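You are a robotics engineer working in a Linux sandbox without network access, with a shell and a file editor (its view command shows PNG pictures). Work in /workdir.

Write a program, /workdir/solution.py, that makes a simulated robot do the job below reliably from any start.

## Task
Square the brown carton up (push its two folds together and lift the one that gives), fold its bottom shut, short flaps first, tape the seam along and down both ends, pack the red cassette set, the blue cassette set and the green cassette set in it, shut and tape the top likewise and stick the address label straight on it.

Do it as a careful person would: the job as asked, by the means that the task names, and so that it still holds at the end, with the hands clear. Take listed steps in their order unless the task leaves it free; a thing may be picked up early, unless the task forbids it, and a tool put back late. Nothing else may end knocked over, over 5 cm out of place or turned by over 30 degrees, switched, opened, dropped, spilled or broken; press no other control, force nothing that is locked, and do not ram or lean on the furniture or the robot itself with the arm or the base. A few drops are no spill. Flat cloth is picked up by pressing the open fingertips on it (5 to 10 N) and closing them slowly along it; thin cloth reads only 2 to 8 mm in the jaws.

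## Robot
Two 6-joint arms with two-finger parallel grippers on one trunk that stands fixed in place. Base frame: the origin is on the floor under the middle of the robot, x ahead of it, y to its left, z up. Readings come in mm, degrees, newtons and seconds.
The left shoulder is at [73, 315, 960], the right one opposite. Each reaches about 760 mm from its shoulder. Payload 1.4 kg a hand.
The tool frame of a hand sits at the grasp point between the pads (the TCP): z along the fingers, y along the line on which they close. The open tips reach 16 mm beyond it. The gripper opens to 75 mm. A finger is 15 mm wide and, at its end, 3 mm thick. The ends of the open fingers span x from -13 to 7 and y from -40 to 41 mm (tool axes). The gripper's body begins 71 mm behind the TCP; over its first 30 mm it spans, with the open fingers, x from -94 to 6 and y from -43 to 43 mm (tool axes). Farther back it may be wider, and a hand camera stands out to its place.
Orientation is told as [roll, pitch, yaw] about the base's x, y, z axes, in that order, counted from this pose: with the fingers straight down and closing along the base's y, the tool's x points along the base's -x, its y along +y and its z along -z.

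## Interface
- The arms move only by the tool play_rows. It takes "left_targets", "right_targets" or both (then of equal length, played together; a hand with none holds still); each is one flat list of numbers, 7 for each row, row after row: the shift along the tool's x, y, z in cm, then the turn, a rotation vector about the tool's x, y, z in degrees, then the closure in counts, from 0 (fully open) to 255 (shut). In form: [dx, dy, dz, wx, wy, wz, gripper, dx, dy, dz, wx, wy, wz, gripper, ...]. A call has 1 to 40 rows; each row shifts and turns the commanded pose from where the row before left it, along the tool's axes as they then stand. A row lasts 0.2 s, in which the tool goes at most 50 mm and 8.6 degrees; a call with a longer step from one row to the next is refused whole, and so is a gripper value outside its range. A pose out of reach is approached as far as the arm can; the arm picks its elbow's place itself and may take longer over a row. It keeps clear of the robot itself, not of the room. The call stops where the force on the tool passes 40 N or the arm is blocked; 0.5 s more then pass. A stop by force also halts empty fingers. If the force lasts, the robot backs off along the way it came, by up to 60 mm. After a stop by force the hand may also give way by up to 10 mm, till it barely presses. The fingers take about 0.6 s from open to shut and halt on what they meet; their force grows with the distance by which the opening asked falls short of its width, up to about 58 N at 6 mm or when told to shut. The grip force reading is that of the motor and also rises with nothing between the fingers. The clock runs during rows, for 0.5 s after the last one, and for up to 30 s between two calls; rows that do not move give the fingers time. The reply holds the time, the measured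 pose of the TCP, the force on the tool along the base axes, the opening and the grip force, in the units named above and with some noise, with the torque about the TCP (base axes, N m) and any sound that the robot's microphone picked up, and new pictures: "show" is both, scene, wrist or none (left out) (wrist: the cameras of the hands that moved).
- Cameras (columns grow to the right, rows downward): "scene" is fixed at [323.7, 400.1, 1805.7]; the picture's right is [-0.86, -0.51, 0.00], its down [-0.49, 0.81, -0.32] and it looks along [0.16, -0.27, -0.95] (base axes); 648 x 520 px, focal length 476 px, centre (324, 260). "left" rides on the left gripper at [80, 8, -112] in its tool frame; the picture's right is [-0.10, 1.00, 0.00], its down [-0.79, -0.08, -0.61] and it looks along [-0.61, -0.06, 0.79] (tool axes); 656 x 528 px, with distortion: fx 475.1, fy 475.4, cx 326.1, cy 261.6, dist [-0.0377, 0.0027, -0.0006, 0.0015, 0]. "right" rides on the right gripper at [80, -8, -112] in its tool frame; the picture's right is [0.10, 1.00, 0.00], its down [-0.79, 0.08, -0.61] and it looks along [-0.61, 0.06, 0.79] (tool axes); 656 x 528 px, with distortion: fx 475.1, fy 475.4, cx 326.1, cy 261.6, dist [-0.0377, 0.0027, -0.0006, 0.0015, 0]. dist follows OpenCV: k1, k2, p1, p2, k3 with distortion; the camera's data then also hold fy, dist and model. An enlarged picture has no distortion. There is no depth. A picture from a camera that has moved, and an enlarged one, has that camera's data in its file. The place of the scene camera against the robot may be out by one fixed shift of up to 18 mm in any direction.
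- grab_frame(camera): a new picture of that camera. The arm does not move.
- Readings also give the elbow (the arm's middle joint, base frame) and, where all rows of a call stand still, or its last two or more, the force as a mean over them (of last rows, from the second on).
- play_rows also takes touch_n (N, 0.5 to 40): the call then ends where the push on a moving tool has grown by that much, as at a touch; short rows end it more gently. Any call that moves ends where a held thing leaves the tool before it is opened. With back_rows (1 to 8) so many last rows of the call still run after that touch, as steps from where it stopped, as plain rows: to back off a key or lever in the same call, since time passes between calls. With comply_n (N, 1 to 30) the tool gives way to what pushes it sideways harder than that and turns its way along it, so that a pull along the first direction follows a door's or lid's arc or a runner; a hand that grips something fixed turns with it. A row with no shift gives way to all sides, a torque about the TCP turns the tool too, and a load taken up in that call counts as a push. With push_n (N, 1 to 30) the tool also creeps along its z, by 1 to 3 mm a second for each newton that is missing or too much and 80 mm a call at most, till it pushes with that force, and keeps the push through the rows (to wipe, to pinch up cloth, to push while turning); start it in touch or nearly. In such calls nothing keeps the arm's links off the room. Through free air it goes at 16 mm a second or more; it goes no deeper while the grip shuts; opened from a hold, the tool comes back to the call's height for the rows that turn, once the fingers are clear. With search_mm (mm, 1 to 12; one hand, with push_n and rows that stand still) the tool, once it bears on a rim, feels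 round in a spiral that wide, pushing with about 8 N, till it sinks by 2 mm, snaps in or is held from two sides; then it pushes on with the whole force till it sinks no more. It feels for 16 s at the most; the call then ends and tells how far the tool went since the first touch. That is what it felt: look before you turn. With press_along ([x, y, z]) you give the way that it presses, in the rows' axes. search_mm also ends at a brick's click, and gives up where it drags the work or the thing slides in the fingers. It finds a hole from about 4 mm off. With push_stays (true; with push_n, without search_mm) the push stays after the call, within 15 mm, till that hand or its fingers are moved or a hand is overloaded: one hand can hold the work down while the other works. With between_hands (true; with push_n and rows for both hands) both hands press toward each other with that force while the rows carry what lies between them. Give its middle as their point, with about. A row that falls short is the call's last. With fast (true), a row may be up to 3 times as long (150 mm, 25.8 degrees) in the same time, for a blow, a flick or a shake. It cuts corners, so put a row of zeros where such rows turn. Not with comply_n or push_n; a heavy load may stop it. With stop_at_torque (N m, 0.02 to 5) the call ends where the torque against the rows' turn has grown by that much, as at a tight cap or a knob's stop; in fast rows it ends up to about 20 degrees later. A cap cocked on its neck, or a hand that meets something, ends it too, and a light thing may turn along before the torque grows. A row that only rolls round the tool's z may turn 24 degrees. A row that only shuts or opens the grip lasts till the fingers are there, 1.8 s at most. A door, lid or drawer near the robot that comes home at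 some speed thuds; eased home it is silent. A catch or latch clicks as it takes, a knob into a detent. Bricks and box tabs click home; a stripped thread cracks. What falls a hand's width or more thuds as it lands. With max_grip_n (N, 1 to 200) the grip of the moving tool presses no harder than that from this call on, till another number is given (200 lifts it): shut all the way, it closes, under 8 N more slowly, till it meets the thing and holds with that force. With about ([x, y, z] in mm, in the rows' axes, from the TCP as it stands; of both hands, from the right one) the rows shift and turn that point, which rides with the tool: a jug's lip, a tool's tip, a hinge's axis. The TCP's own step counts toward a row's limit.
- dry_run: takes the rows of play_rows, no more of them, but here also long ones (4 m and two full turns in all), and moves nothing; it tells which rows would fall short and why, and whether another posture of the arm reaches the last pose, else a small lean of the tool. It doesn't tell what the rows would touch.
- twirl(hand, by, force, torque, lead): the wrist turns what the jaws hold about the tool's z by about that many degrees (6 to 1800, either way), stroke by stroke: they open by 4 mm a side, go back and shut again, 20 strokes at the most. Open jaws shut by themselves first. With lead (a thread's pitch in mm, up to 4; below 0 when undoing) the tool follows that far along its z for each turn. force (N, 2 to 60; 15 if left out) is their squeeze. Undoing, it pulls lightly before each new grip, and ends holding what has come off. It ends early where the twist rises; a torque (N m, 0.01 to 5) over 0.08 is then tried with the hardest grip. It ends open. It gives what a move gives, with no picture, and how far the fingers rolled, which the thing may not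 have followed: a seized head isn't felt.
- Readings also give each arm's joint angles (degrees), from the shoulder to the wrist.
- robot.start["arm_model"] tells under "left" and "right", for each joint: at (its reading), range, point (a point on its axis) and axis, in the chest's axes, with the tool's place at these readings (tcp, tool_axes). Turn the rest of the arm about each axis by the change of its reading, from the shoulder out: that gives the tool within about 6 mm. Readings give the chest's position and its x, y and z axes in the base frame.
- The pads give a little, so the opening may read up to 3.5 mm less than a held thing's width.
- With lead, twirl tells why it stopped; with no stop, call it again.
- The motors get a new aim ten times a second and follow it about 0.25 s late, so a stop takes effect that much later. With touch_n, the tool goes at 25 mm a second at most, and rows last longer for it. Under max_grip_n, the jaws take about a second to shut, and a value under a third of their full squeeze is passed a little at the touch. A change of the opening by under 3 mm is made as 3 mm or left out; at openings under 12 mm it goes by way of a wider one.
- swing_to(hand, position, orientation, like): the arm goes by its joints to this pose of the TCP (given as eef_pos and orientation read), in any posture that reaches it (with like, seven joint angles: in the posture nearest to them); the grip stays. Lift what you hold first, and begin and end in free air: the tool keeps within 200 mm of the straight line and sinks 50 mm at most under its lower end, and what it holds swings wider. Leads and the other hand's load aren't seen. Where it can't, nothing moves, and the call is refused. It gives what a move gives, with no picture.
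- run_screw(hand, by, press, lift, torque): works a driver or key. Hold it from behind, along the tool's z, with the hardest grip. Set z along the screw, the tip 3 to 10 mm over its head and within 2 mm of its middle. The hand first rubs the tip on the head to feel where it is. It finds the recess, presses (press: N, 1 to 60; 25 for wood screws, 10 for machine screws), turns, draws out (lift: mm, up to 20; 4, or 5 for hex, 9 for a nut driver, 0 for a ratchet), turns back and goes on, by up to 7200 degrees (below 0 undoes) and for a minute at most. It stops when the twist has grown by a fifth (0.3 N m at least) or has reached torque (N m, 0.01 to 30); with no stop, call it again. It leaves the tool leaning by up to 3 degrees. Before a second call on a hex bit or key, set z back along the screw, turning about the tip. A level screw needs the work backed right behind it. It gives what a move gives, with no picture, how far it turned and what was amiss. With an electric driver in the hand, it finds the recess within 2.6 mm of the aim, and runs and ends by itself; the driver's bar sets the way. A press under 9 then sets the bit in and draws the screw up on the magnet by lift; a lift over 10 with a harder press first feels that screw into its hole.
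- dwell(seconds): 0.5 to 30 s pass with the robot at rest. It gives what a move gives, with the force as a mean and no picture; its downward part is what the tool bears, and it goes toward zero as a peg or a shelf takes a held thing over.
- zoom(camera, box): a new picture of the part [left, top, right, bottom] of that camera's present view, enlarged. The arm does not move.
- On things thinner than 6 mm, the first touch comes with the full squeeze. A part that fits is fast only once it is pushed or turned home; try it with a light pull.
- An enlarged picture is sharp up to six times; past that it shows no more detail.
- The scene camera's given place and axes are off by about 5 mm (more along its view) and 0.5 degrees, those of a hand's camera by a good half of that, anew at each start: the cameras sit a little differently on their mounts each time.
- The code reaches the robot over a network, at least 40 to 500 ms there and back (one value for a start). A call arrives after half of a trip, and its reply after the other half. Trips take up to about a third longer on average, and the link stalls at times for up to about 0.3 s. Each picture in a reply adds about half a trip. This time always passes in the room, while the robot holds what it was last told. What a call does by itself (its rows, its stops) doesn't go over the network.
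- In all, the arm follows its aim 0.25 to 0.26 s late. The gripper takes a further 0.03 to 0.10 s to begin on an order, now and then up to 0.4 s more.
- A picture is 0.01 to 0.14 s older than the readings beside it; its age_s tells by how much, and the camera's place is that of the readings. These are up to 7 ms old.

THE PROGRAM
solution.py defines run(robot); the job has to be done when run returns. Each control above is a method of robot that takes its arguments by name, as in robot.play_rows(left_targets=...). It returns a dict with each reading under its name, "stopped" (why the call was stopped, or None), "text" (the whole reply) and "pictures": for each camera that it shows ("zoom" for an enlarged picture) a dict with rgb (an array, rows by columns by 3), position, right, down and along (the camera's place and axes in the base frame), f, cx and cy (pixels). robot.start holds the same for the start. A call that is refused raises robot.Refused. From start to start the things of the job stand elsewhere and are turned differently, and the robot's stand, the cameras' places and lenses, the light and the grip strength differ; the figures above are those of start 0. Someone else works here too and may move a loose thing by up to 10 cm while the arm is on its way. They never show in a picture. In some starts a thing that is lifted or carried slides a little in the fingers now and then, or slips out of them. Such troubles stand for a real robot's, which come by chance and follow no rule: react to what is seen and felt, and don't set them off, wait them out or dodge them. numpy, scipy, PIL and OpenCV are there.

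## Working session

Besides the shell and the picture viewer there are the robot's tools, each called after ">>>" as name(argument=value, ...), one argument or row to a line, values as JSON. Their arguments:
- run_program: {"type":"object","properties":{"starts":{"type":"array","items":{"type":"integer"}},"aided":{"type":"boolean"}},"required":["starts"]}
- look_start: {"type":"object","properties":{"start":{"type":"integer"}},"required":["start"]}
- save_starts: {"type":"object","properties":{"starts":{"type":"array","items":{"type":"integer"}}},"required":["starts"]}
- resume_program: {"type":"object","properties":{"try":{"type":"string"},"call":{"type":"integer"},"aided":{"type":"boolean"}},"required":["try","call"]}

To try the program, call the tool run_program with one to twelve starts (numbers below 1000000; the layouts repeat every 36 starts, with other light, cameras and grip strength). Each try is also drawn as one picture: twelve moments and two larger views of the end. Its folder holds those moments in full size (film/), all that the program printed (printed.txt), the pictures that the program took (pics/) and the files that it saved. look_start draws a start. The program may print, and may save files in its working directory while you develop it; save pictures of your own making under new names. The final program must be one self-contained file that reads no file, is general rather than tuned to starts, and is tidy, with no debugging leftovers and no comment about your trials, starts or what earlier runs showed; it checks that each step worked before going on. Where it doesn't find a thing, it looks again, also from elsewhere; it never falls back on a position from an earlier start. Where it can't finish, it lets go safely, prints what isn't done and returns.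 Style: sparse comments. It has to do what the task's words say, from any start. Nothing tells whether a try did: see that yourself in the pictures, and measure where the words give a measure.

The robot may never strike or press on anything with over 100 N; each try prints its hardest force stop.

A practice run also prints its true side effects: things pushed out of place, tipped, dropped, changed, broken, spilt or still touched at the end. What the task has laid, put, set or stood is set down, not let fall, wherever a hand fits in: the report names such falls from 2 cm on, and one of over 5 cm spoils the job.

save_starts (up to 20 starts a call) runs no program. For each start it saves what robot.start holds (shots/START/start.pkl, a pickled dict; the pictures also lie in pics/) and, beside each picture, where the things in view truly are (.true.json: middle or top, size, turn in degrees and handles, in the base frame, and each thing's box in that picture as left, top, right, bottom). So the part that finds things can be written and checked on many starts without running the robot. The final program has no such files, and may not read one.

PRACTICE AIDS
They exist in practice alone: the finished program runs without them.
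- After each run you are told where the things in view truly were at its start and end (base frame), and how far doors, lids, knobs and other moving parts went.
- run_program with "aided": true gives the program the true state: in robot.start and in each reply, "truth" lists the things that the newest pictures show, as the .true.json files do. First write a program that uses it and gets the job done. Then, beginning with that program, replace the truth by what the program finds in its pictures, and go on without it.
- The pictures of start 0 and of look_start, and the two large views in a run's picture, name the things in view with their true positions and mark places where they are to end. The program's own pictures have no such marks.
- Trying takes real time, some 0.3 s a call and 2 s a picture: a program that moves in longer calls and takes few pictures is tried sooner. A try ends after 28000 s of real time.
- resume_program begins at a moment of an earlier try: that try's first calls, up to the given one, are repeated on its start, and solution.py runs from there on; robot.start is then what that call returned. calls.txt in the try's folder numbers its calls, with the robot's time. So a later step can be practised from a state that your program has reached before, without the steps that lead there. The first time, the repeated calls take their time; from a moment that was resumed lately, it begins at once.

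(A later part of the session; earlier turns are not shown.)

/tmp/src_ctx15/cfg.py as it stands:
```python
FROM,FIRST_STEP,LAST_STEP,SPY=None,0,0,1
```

```bash
cd /workdir && cat src/main.py src/dbg.py src/cfg.py
```

```text
def work_spot(b, height, under):
    """Where the standing carton is best folded and taped."""
    a, blocks = b.a, b.blocks('carton', *ORDER)
    places = sorted(itertools.product(range(410, 561, 15), range(-150, 101, 20), range(-55, -14, 5)),
                    key=lambda p: norm(vec(p[0] - 485, p[1] + 50, (p[2] + 40) * 4)))

    def room(box):
        rim = outline(Block((*box.middle[:2], TABLE + 30), box.axes, box.body().size))
        return min(inside(b.table, rim).min() - 10, gap(rim, blocks[1:]) - 25)

    spot, score = first_good((Carton((x, y, TABLE + height), yaw, under=[under] * 4) for x, y, yaw in places),
                             (room, lambda box: 9 - gun_hindrance(b, box), lambda box: taping_plan(a, box, b.blocks('carton', 'gun', *ORDER))[0],
                              lambda box: first_plan(a, box, blocks)[0] + 4,
                              lambda box: straddle_plan(a, box, blocks)[0] + 1, lambda box: pressing_plan(a, box, blocks)[0] + 1,
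                              lambda box: squaring_plan(a, tube_track(box.but(shear=76), box, 140, box), blocks)[0] + 3 if under == 0 else 8), 8)
    note('spot', score, place_of(spot))
    return spot


def plan_work(b):
    b.spot, b.turning = work_spot(b, 119, 0), turning_place(b)
    b.standing = standing_place(b)
    b.opening = opening_place(b)


def shut_top(b):
    b.spot = work_spot(b, 50, 90)
    shut(b)


STEPS = (('find the things', Bench.take_stock), ('find room to work', plan_work), ('make room', make_room),
         ('open the carton', open_carton), ('stand it up', stand_up), ('square it', square), ('fold the bottom shut', shut),
         ('tape the bottom', tape), ('turn it over', turn_over), ('pack it', pack), ('fold the top shut', shut_top),
         ('tape the top', tape), ('stick the label on', stick_label))


def let_go(b):
    """Sets down what the hands hold, takes them off the carton and parks them."""
    a = b.a
    for side in SIDES:
        if side == 'right' and a.weight[side] is not None:
            a.shift(side, Z * 60)
            put_gun_back(b)
        if a.load[side] is not None:
            a.feel(side, -Z, 220)
            a.hold(side, None)
        a.move(side, *a.pose(side))
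        if a.point(side)[2] < TABLE + 250:
            a.grip(side, min(75, a.opening(side) + 12))
            a.shift(side, Z * 20 - a.aim[side][1][:, 2] * 60, speed=12)
    for side in SIDES:
        a.park(side, b.blocks())


def look_again(b):
    if b.box is not None and is_lying(b.box):
        see_lying(b, b.box.shear, 2, 30, 60)
    elif b.box is not None:
        b.see_box((12, 6, 4, 10))
    if b.label is not None:
        glance(b)


def attempt(b, *actions):
    """Does the actions in turn; returns what went wrong, or None."""
    try:
        for action in actions:
            action(b)
    except (Trouble, b.a.robot.Refused) as trouble:
        note('TROUBLE', repr(trouble), ' '.join(f.name for f in traceback.extract_tb(trouble.__traceback__)[1:]))
        return trouble
    return None


def run(robot):
    b = Bench(robot)
    for i, (_, step) in enumerate(STEPS):
        trouble = attempt(b, step)
        for last in (False, False, True):
            if trouble is None:
                break
            attempt(b, let_go)
            if last:
                print(f'Stopped because {trouble}. Not done: ' + '; '.join(name for name, _ in STEPS[i:]))
                return
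            trouble = attempt(b, look_again, step)
    print('The carton is packed, taped and labelled.')
np.set_printoptions(precision=1,suppress=True,linewidth=200)
import pickle,copy,time,traceback
_log=open('log.txt','w')
def fmt(x):
    if isinstance(x,(float,np.floating)): return '%.1f'%x
    if isinstance(x,np.ndarray): return np.array2string(x,precision=2 if np.abs(x).max(initial=0)<1.01 else 1,suppress_small=True).replace('\n','')
    if isinstance(x,(list,tuple)): return '('+' '.join(map(fmt,x))+')'
    if isinstance(x,dict): return ' '.join(f'{k}={fmt(v)}' for k,v in x.items())
    return str(x)
def note(*a): print(*map(fmt,a),file=_log,flush=True)
FAKE=False; SUPPORT=[0]; _B=[None]; _T=[None]
class Tap:
    def __init__(s,r,n=0): s.r,s.n,s.truth,s.last=r,n,[],None; _T[0]=s
    def __getattr__(s,n):
        f=getattr(s.r,n)
        if n in('start','Refused'): return f
        def g(**k):
            s.n+=1; r=f(**k)
            if r.get('pictures'): s.truth=r.get('truth',[])
            h=[l for l in r.get('text','').split('\n') if l.startswith('heard')]
            if h: note('   call',s.n,*h)
            return r
        return g
def ang(T):
    d={t['name'].replace('brown carton ',''):t['now'] for t in T if 'now' in t}
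    w=[v if k[0] in 'lr' else 180-v for k,v in d.items() if 'wall' in k]
    f=' '.join(k[0].upper()+k.split()[1][0]+':%d'%round(v) for k,v in sorted(d.items(),key=lambda kv:kv[0].split()[1]+kv[0]) if 'flap' in k and abs(v)>=1)
    c={t['name'][13:]:t for t in T if t['name'].startswith('brown carton')}
    mid=[np.add(c[p]['centre'],c[q]['centre'])/2 for p,q in(('','back wall'),('left wall','right wall')) if p in c and q in c]
    return 'W',w[0] if w else None,f,mid[:1] or [t['centre'] for k,t in c.items() if k==''],[(t['yaw'],t['tilt']) for k,t in c.items() if k=='']
def spy(b,tag=''):
    a=b.a
    if FAKE: return
    if tag=='seen': note('  seen',b.box.middle,bearing(b.box.axes[:,0]),b.box.shear,b.box.folds,'|',*ang(_T[0].truth)); return
    if SPY: a.robot.zoom(camera='scene',box=_box(b,b.box.middle,520))
    note('  #%d'%_T[0].n,tag,*(ang(_T[0].truth) if SPY else ()),*[(s[0],a.lag(s).round().astype(int).tolist(),a.force(s).round().astype(int).tolist(),a.opening(s)) for s in SIDES])
def gspy(b,grip,tag=''):
    if FAKE: return
    a=b.a; p,R=a.pose('right'); G=R@grip[1].T; p=p-G@grip[0]; box=b.box; loc=lambda p,m,A:((p-m)@A-vec(0,0,49.5)).round().astype(int).tolist(); out=[]
    if SPY:
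        a.robot.zoom(camera='scene',box=_box(b,(box.middle+p)/2,600)); t=thing('red tape gun'); W=ang(_T[0].truth)
        if t and W[3] and W[4]:
            d=t[0]['tilt']-np.degrees(np.arccos(G[2,2])); GT=rot(np.cross(Z,G[:,2]),d)@G; yaw=bearing(box.axes[:,0]); yaw+=wrap(W[4][0][0]-yaw,180)
            out=['true',loc(np.array(t[0]['centre'])+GT@ROLLER,W[3][0],rot(Z,yaw)),'dtilt',d,W[2],W[3][0],W[4][0][0]]
    note('  #%d'%_T[0].n,tag,'roller',loc(p,box.middle,box.axes),*out,'F',(a.force('right')@box.axes).round(),(a.force('left')@box.axes).round(),a.opening('right'))
def _box(b,middle,size):
    w=b.e.whole; full=vec(*w.rgb.shape[1::-1]); half=full/2*np.clip(size*w.K[0,0]/norm(middle-w.p)/full[1],1/6,.99); c=np.clip(w.project(middle),half,full-half)
    return [int(v) for v in(*(c-half),*(c+half))]
def thing(name): return [t for t in _T[0].truth if t['name']==name]
_view0=Eyes.view
def _view(self,source,picture):
    v=_view0(self,source,picture); v.truth=_T[0].truth; v.t=self.a.reply['time']; v.n=_T[0].n; v.cal=dict(FOOT),dict(ZERO),copy.deepcopy(self.error),dict(self.white)
    if not FAKE:
        with open('views.pkl','ab') as f: pickle.dump({k:(cv2.imencode('.jpg',x,[1,97])[1] if k=='rgb' else x) for k,x in vars(v).items() if k not in('masks','free')},f)
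    return v
Eyes.view=_view
def enc(x):
    if isinstance(x,(Block,Carton,View)): return ('@',type(x).__name__,{k:v for k,v in vars(x).items() if k not in('masks','free','truth','cal')})
    if isinstance(x,dict): return {k:enc(v) for k,v in x.items()}
    return x
def dec(x):
    if isinstance(x,tuple) and len(x)==3 and isinstance(x[0],str) and x[0]=='@':
        o=object.__new__(globals()[x[1]]); vars(o).update(x[2]); return o
    if isinstance(x,dict): return {k:dec(v) for k,v in x.items()}
    return x
def save(b,name):
    if FAKE: return
    st=dict(b={k:v for k,v in vars(b).items() if k not in('a','e')},a={k:v for k,v in vars(b.a).items() if k not in('robot','reply')},
            e={k:v for k,v in vars(b.e).items() if k not in('a','robot')},FOOT=dict(FOOT),ZERO=dict(ZERO),reply={k:v for k,v in b.a.reply.items() if k!='pictures'},call=_T[0].n)
    pickle.dump(enc(st),open(f'ck_{name}.pkl','wb')); note('== checkpoint',name,'call',_T[0].n,'t',b.a.reply['time'],'cpu',time.process_time())
def resumed(robot,path):
    st=dec(pickle.load(open(path,'rb'))); FOOT.update(st['FOOT']); ZERO.update(st['ZERO'])
    if FAKE: robot.put(st['reply'])
    b=object.__new__(Bench); b.a=object.__new__(Arms); b.e=object.__new__(Eyes)
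    b.packed=[]; b.top_spot=st['b'].get('packing_spot'); vars(b).update(st['b']); vars(b.a).update(st['a']); vars(b.e).update(st['e'])
    b.a.robot=b.e.robot=Tap(robot,st['call']); b.a.reply=st['reply']; b.e.a=b.a; b.e.place(b.e.whole)
    return b
def run(robot):
    b=_B[0]=resumed(robot,FROM) if FROM else Bench(Tap(robot))
    try:
        for i,(name,step) in enumerate(STEPS):
            if FIRST_STEP<=i<=LAST_STEP:
                note('>>',i,name)
                if FAKE: step(b); continue
                trouble=attempt(b,step)
                for last in (False,False,True):
                    if trouble is None: break
                    attempt(b,let_go)
                    if last: note('GAVE UP',trouble); return
                    trouble=attempt(b,look_again,step)
                save(b,i)
        if 'extra' in globals(): extra(b); save(b,'x')
        note('DONE')
    except Exception:
        note(traceback.format_exc()[-900:])
        if FAKE: raise
def lspy(b,tag=''):
    if FAKE: return
    a=b.a
    if SPY: a.robot.zoom(camera='scene',box=_box(b,a.point('right'),330))
    note('  #%d'%_T[0].n,tag,'tip',a.point('right'),[(t['centre'],t['yaw'],t['tilt']) for t in thing('address label')] if SPY else '',a.lag('right'),a.opening('right'))
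FROM,FIRST_STEP,LAST_STEP,SPY=None,0,12,1
```

```bash
cd /workdir && cat src/motion.py
```

```text
class Trouble(Exception):
    """A step did not work."""


class Blocked(Trouble):
    """An arm was stopped on its way."""


class NoWay(Trouble):
    """An arm has no free way to its place."""


class Slipped(Trouble):
    """A held thing has left the fingers."""


def glide(a, b, speed=30.0, turn=6.0, about=None, steps=None):
    """Poses along the straight way from pose a to pose b; about is the tool point that goes straight."""
    about = np.zeros(3) if about is None else about
    w = rotvec(a[1].T @ b[1])
    pa, pb = a[0] + a[1] @ about, b[0] + b[1] @ about
    far = max(np.linalg.norm(pb - pa), np.linalg.norm(b[0] - a[0]))
    n = steps or int(max(1, np.ceil(far / speed), np.ceil(np.linalg.norm(w) / turn)))
    path = []
    for t in np.arange(1, n + 1) / n:
        R = a[1] @ from_rotvec(w * t)
        path.append((pa + (pb - pa) * t - R @ about, R))
    return path


def through(stops, speed=30.0, turn=6.0, about=None):
    return [pose for ends in zip(stops, stops[1:]) for pose in glide(*ends, speed, turn, about)]


def holding(pose, grip):
    return pose[0] + pose[1] @ grip[0], pose[1] @ grip[1]


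def repeated(Rs, count):
    return np.repeat(Rs[:, None], count, 1)


def first_good(options, tests, enough):
    """The first option that scores enough in all the tests, else the one that does best; and its score."""
    chosen, best = None, -np.inf
    for option in options:
        score = enough
        for test in tests:
            if score > best:
                score = min(score, test(option))
        if score > best:
            chosen, best = option, score
        if best >= enough:
            break
    return chosen, best


def parked(side):
    return forward(side, vec(-40, -5, 88, 75, 90, 0))[:2]


def counts(width):
    return int(np.clip(255 * (1 - width / 75), 0, 255))


class Arms:
    """Keeps the commanded poses of both hands and plays paths on them."""

    def __init__(self, robot):
        self.robot = robot
        self.reply = robot.start
        self.trim = {s: np.zeros(6) for s in SIDES}
        self.weight = {s: None for s in SIDES}
        self.aim = {s: self.pose(s) for s in SIDES}
        self.command = {s: self.told(s) for s in SIDES}
        self.closure = {s: 0 if self.opening(s) > 70 else 255 for s in SIDES}
        self.load = {s: None for s in SIDES}
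        self.random = np.random.default_rng(0)
        self.heard = []

    def resume(self):
        """Takes the hands' aims from where they are."""
        self.aim = {s: self.pose(s) for s in SIDES}

    def told(self, side):
        return np.array(self.reply[side + '_eef_pos']), from_rpy(self.reply[side + '_orientation'])

    def joints(self, side):
        """The true angles of the joints."""
        q = read_joints(side, *self.told(side)) + ZERO[side]
        return q + droop(side, q, self.weight[side])

    def pose(self, side):
        return forward(side, self.joints(side))[:2]

    def opening(self, side):
        return self.reply[side + '_opening']

    def force(self, side):
        return np.array(self.reply.get(side + '_mean force', self.reply[side + '_wrist_force']))

    def borne(self, side, p, R, *closure):
        """The pose to ask for so that the hand with its load comes to (p, R)."""
        q = inverse(side, p, R)[0]
        sag = 0 if self.weight[side] is None else yielding(side, q, *self.weight[side])
        return *read_pose(side, q - droop(side, q, self.weight[side]) - ZERO[side] + sag + self.trim[side]), *closure

    def rows(self, side, path):
        p0, R0 = self.command[side]
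        rows = []
        for p, R, *closure in path:
            if closure:
                self.closure[side] = closure[0]
            rows += [*(R0.T @ (p - p0) / 10), *rotvec(R0.T @ R), self.closure[side]]
            p0, R0 = p, R
        return [float(v) for v in rows]

    def refine(self, paths):
        """Splits the steps that are too long for one row."""
        fine, last = {s: [] for s in paths}, dict(self.command)
        for row in zip(*paths.values()):
            steps = max(len(glide(last[s], pose, 48, 8.3)) for s, pose in zip(paths, row))
            for s, pose in zip(paths, row):
                fine[s] += glide(last[s], pose, steps=steps)[:-1] + [pose]
                last[s] = pose
        return fine

    def play(self, paths, **options):
        """Plays {side: poses} together; returns why it stopped early, or None."""
        count = max(len(p) for p in paths.values())
        paths = {s: list(p) + [p[-1] if p else self.aim[s]] * (count - len(p)) for s, p in paths.items()}
        fine = self.refine({s: [self.borne(s, *pose) for pose in p] for s, p in paths.items()})
        self.heard = []
        for first in range(0, len(next(iter(fine.values()))), 40):
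            part = {s: p[first:first + 40] for s, p in fine.items()}
            targets = {s + '_targets': self.rows(s, p) for s, p in part.items()}
            self.reply = self.robot.play_rows(**targets, **options)
            self.heard += re.findall(r'\w+', ' '.join(re.findall('heard:(.*)', self.reply['text'])))
            short = re.findall(r'short by ([\d.]+) mm and ([\d.]+) degrees', self.reply['text'])
            amiss = 'would meet' in self.reply['text'] or any(float(far) > 6 or float(turn) > 3 for far, turn in short)
            stopped = self.reply['stopped'] or (amiss and 'out of reach')
            for s, p in part.items():
                self.command[s] = self.told(s) if stopped else p[-1][:2]
                self.aim[s] = self.pose(s) if stopped else paths[s][-1][:2]
            if self.reply['stopped']:
                self.command = {s: self.told(s) for s in SIDES}
            if 'out of reach' in self.reply['text']: note('REACH', self.reply['text'].partition('out of reach')[2][:260].replace('\n', ' '))
            if stopped:
                note('STOP', self.reply['time'], self.reply['stopped'])
                if 'left the tool' in stopped:
                    raise Slipped('a thing keeps slipping out of the fingers')
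                return stopped
        return None

    def follow(self, side, path, **options):
        """Plays a path through free air, and makes up for it if the arm then stands off its aim."""
        self.trim[side] = np.zeros(6)
        stopped = self.play({side: path}, **options)
        if not stopped and np.abs(self.posture(side) - self.joints(side)).max() > (1.6 if self.weight[side] is None else 4):
            note('resync', side, self.posture(side) - self.joints(side))
            self.command[side] = self.borne(side, *self.pose(side))
            stopped = self.play({side: path[-1:] * 2})
        return stopped

    def level(self, side):
        """In free air: trims the joints until they read as they are meant to."""
        for _ in range(2):
            self.trim[side] = self.trim[side] + self.posture(side) - self.joints(side)
            self.play({side: [self.aim[side]] * 2})

    def move(self, side, p, R=None, speed=30.0, turn=6.0, about=None, rest=0, **options):
        goal = (np.array(p, float), self.aim[side][1] if R is None else R)
        return self.play({side: glide(self.aim[side], goal, speed, turn, about) + [goal] * rest}, **options)

    def shift(self, side, d, **options):
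        return self.move(side, self.aim[side][0] + d, **options)

    def grip(self, side, width, **options):
        self.closure[side] = counts(width)
        self.play({side: [self.aim[side]]}, **options)
        return self.opening(side)

    def hold(self, side, balls, weight=0.0, at=None):
        """Notes what the hand carries: balls round it, and its weight and where that acts, in the tool's axes."""
        self.load[side], self.weight[side] = balls, (Z * weight, at) if weight else None

    def posture(self, side):
        return inverse(side, *self.aim[side])[0]

    def width(self, side):
        return max(self.opening(side), 75 * (1 - self.closure[side] / 255))

    def balls(self, side):
        return arm_balls(side, self.posture(side), self.width(side), self.load[side])

    def clearance(self, side, q, blocks, other=True):
        balls = arm_balls(side, q, self.width(side), self.load[side])
        clear = np.minimum(gap(balls, blocks), gap(balls[..., 4:, :], ROBOT_BODY))
        return np.minimum(clear, gap_between(balls, self.balls(OTHER[side]))) if other else clear

    def route(self, side, goal, blocks, margin=25.0):
        """Postures from here to the goal between which the joints can turn evenly without a knock."""
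        start = self.posture(side)
        ends = np.clip(self.clearance(side, np.array([start, goal]), blocks) - 3, -50, margin)
        tcp = forward(side, np.array([start, goal]))[0]

        def free(a, b):
            q = np.linspace(a, b, int(np.abs(a - b).max() / 2.5) + 2)
            p = forward(side, q)[0]
            need = np.minimum(margin, (ends + 0.2 * norm(p[:, None] - tcp)).min(-1))
            return (self.clearance(side, q, blocks) >= need).all()

        if free(start, goal):
            return [start, goal]
        trees = [[start]], [[goal]]
        for pose, tree in zip((self.aim[side], forward(side, goal)), trees):
            for d in (Z * 60, Z * 150, pose[1][:, 2] * -80, pose[1][:, 2] * -80 + Z * 80):
                q, room = inverse(side, pose[0] + d, pose[1])
                if room > 4 and free(tree[0][0], q):
                    tree.append([tree[0][0], q])
        pairs = sorted(itertools.product(*trees), key=lambda t: len(t[0]) + len(t[1]))
        for a, b in pairs:
            if free(a[-1], b[-1]):
                return a + b[::-1]
        for attempt in range(400):
            q = (start + goal) / 2 + vec(0, -20, -10, 0, 0, 0) + self.random.normal(0, 12 + attempt / 10, 6)
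            q = np.clip(q, LIMITS[:, 0] + 8, LIMITS[:, 1] - 8)
            q[2] = max(q[2], 55)
            if self.clearance(side, q, blocks) < margin or norm(inverse(side, *forward(side, q)[:2])[0] - q) > 1:
                continue
            reached = []
            for tree in trees:
                branch = next((b for b in tree[:12] if free(b[-1], q)), None)
                if branch is not None:
                    reached.append(branch)
                    tree.append(branch + [q])
            if len(reached) == 2:
                return reached[0] + [q] + reached[1][::-1]
        raise NoWay(f'the {side} arm has no free way')

    def travel_path(self, side, p, R, blocks, speed=42.0, turn=7.5, margin=25.0):
        goal, room = inverse(side, np.array(p, float), R)
        if room < 0 or self.clearance(side, goal, blocks) < -3:
            raise NoWay(f'the {side} arm cannot get to its place')
        stops = self.route(side, goal, blocks, margin)
        q = np.concatenate([np.linspace(a, b, 60) for a, b in zip(stops, stops[1:])])
        ps, Rs, _ = forward(side, q)
        cost = np.maximum.reduce([norm(np.diff(ps, axis=0)) / speed, np.abs(np.diff(q, axis=0)).max(-1) / 12,
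                                  norm(rotvec(np.swapaxes(Rs[:-1], 1, 2) @ Rs[1:])) / turn])
        cost = np.concatenate([[0], np.cumsum(cost + 1e-6)])
        at = np.linspace(0, cost[-1], int(cost[-1]) + 2)[1:]
        at = np.insert(at, -1, at[-1] - 0.3 * at[0])
        return list(zip(*forward(side, np.column_stack([np.interp(at, cost, j) for j in q.T]))[:2]))

    def travel(self, side, p, R, blocks, margin=25.0):
        for _ in range(3):
            if not self.follow(side, self.travel_path(side, p, R, blocks, margin=margin)) or norm(self.pose(side)[0] - p) < 12:
                return
        raise Blocked(f'the {side} arm is held up on its way')

    def reach(self, side, p, R, blocks):
        """Travels to a pose, with the other arm parked if it is in the way."""
        try:
            self.travel(side, p, R, blocks)
        except NoWay:
            self.park(OTHER[side], blocks)
            self.travel(side, p, R, blocks)

    def score(self, side, p, R, width, blocks, touched=(), other=True, load=None):
        """How good paths (last but one axis of p) are: joint room and clearance, capped where ample."""
        q, room = inverse(side, p, R)
        score = np.minimum(room.min(-1), 15) - 30 * (np.abs(np.diff(q, axis=-2)) > 120).any((-1, -2))
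        for part in np.array_split(np.flatnonzero(score > 0), 1 + room.size // 400):
            balls = arm_balls(side, q[part], width, load)
            clear = np.minimum(gap(balls, blocks), gap(balls[..., 4:, :], ROBOT_BODY))
            clear = np.minimum(clear, gap(arm_balls(side, q[part], width, tips=False), touched) + 6)
            if other:
                clear = np.minimum(clear, gap_between(balls, self.balls(OTHER[side])) - 4)
            score[part] = np.minimum(score[part], clear.min(-1) * 0.75)
        return score

    def pair(self, plans, widths=(0, 0), count=30):
        """Of each hand's (scores, positions, axes), the best two paths on which the arms stay apart, and their score."""
        tops = [np.argsort(-plans[s][0])[:count] for s in SIDES]
        moments = np.unique(np.r_[1, np.linspace(0, plans['left'][1].shape[1] - 1, 7)].astype(int))
        left, right = (arm_balls(s, inverse(s, *(x[top][:, moments] for x in plans[s][1:]))[0], width)
                       for s, top, width in zip(SIDES, tops, widths))
        apart = np.array([gap_between(balls, right).min(-1) for balls in left])
        scores = [plans[s][0][top] for s, top in zip(SIDES, tops)]
        total = np.minimum(np.minimum.outer(*scores), (apart - 6) / 2)
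        best = np.unravel_index(np.argmax(total + 0.05 * np.add.outer(*scores)), total.shape)
        return total[best], {s: (plans[s][1][top[i]], plans[s][2][top[i]]) for s, top, i in zip(SIDES, tops, best)}

    def lag(self, side, at=TIP):
        (p, R), (aim, axes) = self.pose(side), self.aim[side]
        return aim + axes @ at - p - R @ at

    def feel(self, side, way, far, step=5.0, at=TIP):
        """Creeps along way until the tool's point at stays behind; returns where that point is, or None."""
        free = self.lag(side, at) @ way
        for _ in range(int(np.ceil(far / step))):
            self.shift(side, way * step, speed=step / 2)
            if self.reply['stopped'] or self.lag(side, at) @ way - free > 2.5:
                p, R = self.pose(side)
                return p + R @ at
        return None

    def park(self, side, blocks):
        self.travel(side, *parked(side), blocks)

    def point(self, side, at=TIP):
        p, R = self.pose(side)
        return p + R @ at

    def settle(self, side, goal, at=TIP, within=0.8, mask=1.0):
        """Corrects the command until the tool's point at reads as goal."""
        for _ in range(4):
            miss = (goal - self.point(side, at)) * mask
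            if norm(miss) < within:
                break
            self.shift(side, miss * min(1.0, 8 / norm(miss)), speed=4)

    def travel_both(self, goals, widths, blocks):
        """Brings both hands to their goals, one after the other, in an order that leaves room."""
        self.closure = {s: counts(width) for s, width in zip(SIDES, widths)}
        if any(self.opening(s) > width + 10 for s, width in zip(SIDES, widths)):
            self.play({s: [self.aim[s]] for s in SIDES})
        for first in (*SIDES, None):
            if first is None:
                first = 'left'
                self.park('right', blocks)
            home = self.aim[first]
            try:
                path = self.travel_path(first, *goals[first], blocks)
                self.aim[first] = goals[first]
                self.travel_path(OTHER[first], *goals[OTHER[first]], blocks)
            except NoWay:
                continue
            finally:
                self.aim[first] = home
            if self.follow(first, path):
                self.travel(first, *goals[first], blocks)
            return self.travel(OTHER[first], *goals[OTHER[first]], blocks)
        raise NoWay('the arms cannot both get to their places')
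```

```bash
cd /workdir && cat src/space.py src/box.py src/bench.py; cat log.sh; cat cas.py
```

```text
# Balls (x, y, z, radius) that cover the arm's links, the hand and one finger.
LINK_BALLS = (
    np.array([(0, 0, z, 42) for z in (70, 135, 200, 264)], float),
    np.array([(x, 0, 60, r) for x, r in ((40, 40), (90, 34), (140, 32), (190, 34), (245, 44))], float),
    np.array([(40, 0, 0, 34), (74, 0, 38, 34), (74, 0, 62, 32)], float))
HAND_BALLS = np.array([(x, y, -78, 14) for x in (-83, -57, -31, -5) for y in (-31, 0, 31)]
                      + [(-85, 0, -102, 14), (-44, 0, -112, 30), (-44, 0, -140, 30), (-44, 0, -168, 34)]
                      + [(x, 0, -126, 9) for x in (5, 25, 45, 65)] + [(88, 0, -123, 21)], float)
FINGER_BALLS = np.array([(1, 1, 12, 4), (2, 2, -3, 4), (-16, 2, -3, 4), (0, 5, -25, 6), (-16, 5, -25, 6),
                         (-34, 5, -25, 6), (-3, 10, -50, 10), (-27, 10, -50, 10), (-52, 10, -50, 10),
                         (-84, 10, -61, 10)], float)
FINGER_HULL = np.array([(6, 1.5, 14, 1), (-5, 1.5, 14, 1)] + [(x, y, -70, 1) for x in (6, -94) for y in (0, 22)], float)


class Block:
    """A box with its middle, its axes and its full size."""

    def __init__(self, middle, axes, size):
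        self.middle, self.size = np.array(middle, float), np.array(size, float)
        self.axes = rot(Z, axes) if np.isscalar(axes) else axes

    def distance(self, points):
        d = np.abs((points - self.middle) @ self.axes) - self.size / 2
        return norm(np.maximum(d, 0)) + np.minimum(d.max(-1), 0)


def place_balls(balls, p, R):
    centres = p[..., None, :] + balls[:, :3] @ np.swapaxes(R, -1, -2)
    return np.concatenate([centres, np.broadcast_to(balls[:, 3:], centres.shape[:-1] + (1,))], -1)


def arm_balls(side, q, width, load=None, tips=True):
    """Balls round the arm in postures q; without tips the finger ends are left out."""
    p, R, links = forward(side, q)
    finger = FINGER_BALLS[0 if tips else 3:] + vec(0, width / 2, 0, 0)
    hand = [HAND_BALLS, finger, finger * vec(1, -1, 1, 1)] + ([] if load is None else [load])
    parts = [place_balls(b, *link) for b, link in zip(LINK_BALLS, links)]
    return np.concatenate(parts + [place_balls(np.concatenate(hand), p, R)], -2)


def arm_solids(side, q, width, load=None):
    """Groups of balls whose hulls cover the arm, for what it hides from a camera."""
    p, R, links = forward(side, q)
    finger = FINGER_HULL + vec(0, width / 2, 0, 0)
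    hand = [HAND_BALLS[:13], HAND_BALLS[13:16], HAND_BALLS[16:], finger, finger * vec(1, -1, 1, 1)] + ([] if load is None else [load])
    return [place_balls(b, *link) for b, link in zip(LINK_BALLS, links)] + [place_balls(b, p, R) for b in hand]


def outline(block, spacing=20.0):
    """Points round a block at its middle height, as balls without size."""
    corners = block.size[:2] / 2 * np.array([(1, 1), (-1, 1), (-1, -1), (1, -1), (1, 1)])
    rim = np.concatenate([np.linspace(p, q, int(norm(q - p) / spacing) + 1, False) for p, q in zip(corners, corners[1:])])
    return np.pad(block.middle + rim @ block.axes[:, :2].T, ((0, 0), (0, 1)))


def gap(balls, blocks):
    """The least distance between the balls and the blocks."""
    least = np.full(balls.shape[:-2], 1e3)
    for block in blocks:
        least = np.minimum(least, (block.distance(balls[..., :3]) - balls[..., 3]).min(-1))
    return least


def gap_between(a, b):
    """The least distance between two arms; the robot wants more room round the links than round the hands."""
    ra, rb = (c[..., 3] + 9 * (np.arange(c.shape[-2]) < 12) for c in (a, b))
    return (norm(a[..., :, None, :3] - b[..., None, :, :3]) - ra[..., :, None] - rb[..., None, :]).min((-1, -2))


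TABLE_TOP = Block((600, 0, TABLE - 50), 0, (1200, 2400, 100))
ROBOT_BODY = [Block((0, 0, 870), 0, (330, 900, 50)), Block((0, 0, 1200), 0, (70, 70, 700)),
              Block((0, 0, 1620), 0, (260, 420, 220))]


def hand(azimuth, tilt, roll=0.0):
    """Tool axes: fingers lean from straight down toward azimuth, then the hand rolls about them."""
    return rot(Z, azimuth) @ rot(Y, -np.asarray(tilt, float)) @ DOWN @ rot(Z, roll)


def hands(azimuths, tilts, rolls):
    return hand(*np.array(list(itertools.product(azimuths, tilts, rolls)), float).T)


def easel(foot, yaw, width=425.0):
    """The leaning leaflet and its stand; foot is the middle of its lower edge, which runs along yaw."""
    back = np.cross(heading(yaw), Z)
    back *= np.sign(back[0])
    axes = frame(Z * cos(30) + back * sin(30), back)
    return Block(vec(*foot[:2], TABLE) + axes @ vec(0, 60, 140), axes, (width, 125, 325))
LENGTH, WIDTH, DEPTH, FLAP = 200.0, 140.0, 96.0, 72.0
SHORT, LONG = [(0, 1), (0, -1)], [(1, 1), (1, -1)]
FLAPS = SHORT + LONG
CASSETTE = vec(112, 37, 72)


class Carton:
    """The carton: its middle, its axes (along its length, across it, out of the end being worked on),
    the angle between its walls and the angles by which the flaps of that end and of the other are folded in."""

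    def __init__(self, middle, axes, shear=90.0, folds=(0, 0, 0, 0), under=(0, 0, 0, 0)):
        self.middle, self.shear = np.array(middle, float), shear
        self.axes = rot(Z, axes) if np.isscalar(axes) else axes
        self.folds, self.under = np.array(folds, float), np.array(under, float)

    def but(self, **changes):
        return Carton(**{**vars(self), **changes})

    def at(self, *local):
        return self.middle + self.axes @ vec(*local)

    def wall(self, flap):
        """The middle of a wall (axis, sign) and its outward normal."""
        (axis, sign), c, s = flap, cos(self.shear), sin(self.shear)
        out = self.axes @ (Y if axis else vec(s, -c, 0)) * sign
        return self.at(*(vec(c, s, 0) * WIDTH if axis else X * LENGTH) * sign / 2) + 2 * out, out

    def flap_axes(self, flap, angle, end=1):
        """Outward, along the crease and toward the free edge, for a flap folded in by angle."""
        out, up = self.wall(flap)[1], self.axes[:, 2] * end
        crease = np.cross(up, out)
        return rot(crease, -np.asarray(angle, float)) @ np.column_stack([out, crease, up])

    def on_flap(self, flap, angle, radius, along=0.0, off=0.0, end=1):
        hinge = self.wall(flap)[0] + self.axes[:, 2] * (44, 48)[flap[0]] * end
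        local = np.stack(np.broadcast_arrays(off, along, radius), -1)[..., None]
        return hinge + (self.flap_axes(flap, angle, end) @ local)[..., 0]

    def flap(self, flap, angle=None, end=1):
        angle = (self.folds if end > 0 else self.under)[FLAPS.index(flap)] if angle is None else angle
        middle = self.on_flap(flap, angle, FLAP / 2, end=end)
        return Block(middle[..., None, :] if np.ndim(angle) else middle, self.flap_axes(flap, angle, end), (3, (134, 196)[flap[0]], FLAP))

    def walls(self):
        return [Block(self.wall(f)[0], self.flap_axes(f, 0), ((3, WIDTH, 88), (3, LENGTH, DEPTH))[f[0]]) for f in FLAPS]

    def plates(self):
        return self.walls() + [self.flap(f, end=end) for end in (1, -1) for f in FLAPS]

    def body(self, flaps=True):
        """A block round the carton, with or without the flaps of the end being worked on."""
        above, below = (FLAP * max(cos(f.min()), 0.03) for f in (self.folds if flaps else vec(90), self.under))
        size = LENGTH + 8 + WIDTH * abs(cos(self.shear)), WIDTH * sin(self.shear) + 8, DEPTH + above + below
        return Block(self.at(0, 0, (above - below) / 2), self.axes, size)


def lying(x, y, yaw, shear=2.0, lift=0.0):
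    """The carton on its front wall, whose middle is at (x, y), with its bottom as the end being worked on."""
    u = heading(yaw)
    middle = vec(x, y, TABLE + lift + 3.7 + WIDTH / 2 * sin(shear)) + u * WIDTH / 2 * cos(shear)
    return Carton(middle, np.column_stack([u, Z, np.cross(u, Z)]), shear)


def cassette(x, y, yaw, lift=0.0):
    return Block((x, y, TABLE + lift + CASSETTE[2] / 2), yaw, CASSETTE)


def toppled(x, y, yaw, lift=0.0):
    return Block((x, y, TABLE + lift + CASSETTE[1] / 2), rot(Z, yaw) @ rot(X, 90), CASSETTE)
ORDER = ('red', 'blue', 'green')
SIGHTS = ((0, 50, 430), (25, 68, 520), (-25, 38, 480), (0, 78, 600))


class Bench:
    """The robot and what it knows of the things on the table."""

    def __init__(self, robot):
        self.a = Arms(robot)
        self.e = Eyes(self.a)
        self.things, self.packed = {}, []
        self.table = self.box = self.gun = self.label = self.opening = self.standing = self.spot = self.turning = None

    def blocks(self, *without):
        return [TABLE_TOP] + [block for name, block in self.things.items() if not name.startswith(without)]

    def solids(self, *without):
        """What may stand between a camera and a thing."""
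        return [Block(b.middle, b.axes, b.size * 0.85) for b in self.blocks(*without)[1:]]

    def set_box(self, box):
        self.box, self.things['carton'] = box, box.body()

    def set_gun(self, pose):
        self.gun = pose
        for name, middle, size in (('gun', (66, 0, 29), (178, 128, 58)), ('gun handle', (-88, -20, 25), (136, 34, 50))):
            self.things[name] = Block(vec(*pose[:2], TABLE) + rot(Z, pose[2]) @ middle, pose[2], size)

    def set_label(self, pose):
        middle = vec(*pose[:2], TABLE + 38) + 14 * heading(pose[2] + 90)
        self.label, self.things['feeder'] = pose, Block(middle, pose[2], (122, 144, 76))

    def views(self, target, sides=SIDES, sight=SIGHTS[0], size=420.0):
        turn, dip, distance = sight
        for side in sides:
            self.e.aim(side, target, self.blocks(), bearing(target - FOOT[side]) + (10 + turn) * SIGN[side], dip, distance)
        return [self.e.hand(side) for side in sides] + [self.e.scene(target, size)]

    def search(self, name, find, target, sides=SIDES):
        """Looks toward the target from one place after another until find makes the thing out."""
        for turn, sight in enumerate(SIGHTS):
            found = find(self.views(target, sides, sight, 420 + 150 * turn))
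            if found is not None:
                return found
        raise Trouble(f'the {name} is not to be seen')

    def find_box(self, views, guesses, loose):
        """The opened carton, in the likeliest of the guessed states, and how far it seems to stand over the table.

        loose tells how far its place, its turn, its shear and its flaps may be out."""
        others, found = self.solids('carton'), []
        for anywhere, guess in itertools.product((False, True), guesses):
            if found and (found[-1][0] > 0.9 or anywhere and guess is guesses[0] and max(f[0] for f in found) > 0.72):
                break
            for box in elsewhere(views, guess, others) if anywhere else [guess]:
                model = lambda k: box.but(middle=box.middle + k[:3], axes=rot(Z, k[3]) @ box.axes, shear=box.shear + k[4], folds=box.folds + k[5:])
                sigma = np.r_[loose[0], loose[0], 3, loose[1:3], np.where(box.folds == 90, 0.1, loose[3])]
                k, support, _ = fit(lambda k: model(k).plates(), np.zeros(9), sigma, views, 'card', others, 10)
                found.append((support, model(k * (np.arange(9) != 2)), k[2]))
        support, box, lift = max(found, key=lambda f: f[0])
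        note('  lift', lift, [f[0] * 100 for f in found])
        return (box, lift) if support > 0.66 else None

    def see_box(self, loose=(6, 3, 0.5, 3), guesses=()):
        """Finds the carton again, as it was last or as in one of the guesses."""
        box, lift = self.search('carton', lambda views: self.find_box(views, [self.box, *guesses], loose), self.box.middle)
        self.e.shift(-0.6 * lift * Z, [self.e.whole])
        self.set_box(box)
        spy(self, 'seen')
        return box

    def box_moved(self, sides=SIDES):
        """With hands about to touch the carton: whether it is no longer where it was seen. If so, they back off."""
        a, box = self.a, self.box
        views = [self.e.hand(s) for s in sides] + [self.e.scene(box.middle, 520)]
        model = lambda k: box.but(middle=box.middle + k[:3], axes=rot(Z, k[3]) @ box.axes).plates()
        off, support, length = fit(model, (0, 0, 0, 0), (4, 4, 2, 1.5), views, 'card', self.solids('carton'), 10)
        note('moved?', off, support * 100, length)
        moved = length > 100 and (support < 0.5 or norm(off * (1, 1, 0, 1)) > 8)
        if moved:
            a.play({s: glide(a.aim[s], (a.aim[s][0] + Z * 40, a.aim[s][1])) for s in sides})
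        return moved

    def take_stock(self):
        views, marks = self.e.survey()
        self.table, self.things['leaflet'] = find_table(views), find_leaflet(marks)
        behind, room = self.solids(), Block((600, 0, TABLE), 0, (1200, 2400, 190))

        def found(name, find):
            for x, y in ((350, 300), (350, -300), (550, 450), (550, -450), (450, 0), (450, 0)):
                pose = find()
                if pose is not None:
                    return pose
                side = 'left' if y >= 0 else 'right'
                views.append(self.e.look(side, vec(x, y, TABLE), self.blocks() + [room], 0, 75, 560))
            raise Trouble(f'the {name} is not to be seen')

        flat = found('carton', lambda: find_flat(views, behind))
        self.set_gun(found('tape gun', lambda: find_gun(views, behind)))
        sets = [found(f'{c} cassette set', lambda: find_cassette(views, c, behind, self.blocks())) for c in ORDER]
        self.e.shift(-Z * np.mean([flat[3], np.median(sets, 0)[3] - 1]), views)
        self.set_box(lying(*flat[:3]))
        self.set_label(found('label', lambda: find_label(views, self.table, behind)))
        self.things.update({c: cassette(*pose[:3]) for c, pose in zip(ORDER, sets)})
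#!/bin/bash
cd /workdir; d=$(ls -dt runs/${RUN}* | head -1); echo $d; tail -${1:-60} $d/log.txt | sed 's/[][(),]/ /g; s/\. / /g; s/  */ /g' | cut -c1-${2:-190}
import pickle,sys,glob
f=open(glob.glob('runs/'+sys.argv[1]+'*')[0]+'/views.pkl','rb'); last=None
while 1:
    try: v=pickle.load(f)
    except EOFError: break
    c=[(*map(int,t['centre']),int(t['yaw']),t['tilt']) for t in v['truth'] if t['name']==(sys.argv[2] if len(sys.argv)>2 else 'cassette set')]
    seen=globals().setdefault('seen',set())
    new=[x for x in c if not any(abs(x[0]-y[0])+abs(x[1]-y[1])+abs(x[2]-y[2])<4 for y in seen)]
    if new: print(v['n'],round(v['t']),v['source'],new); seen|=set(new)
```

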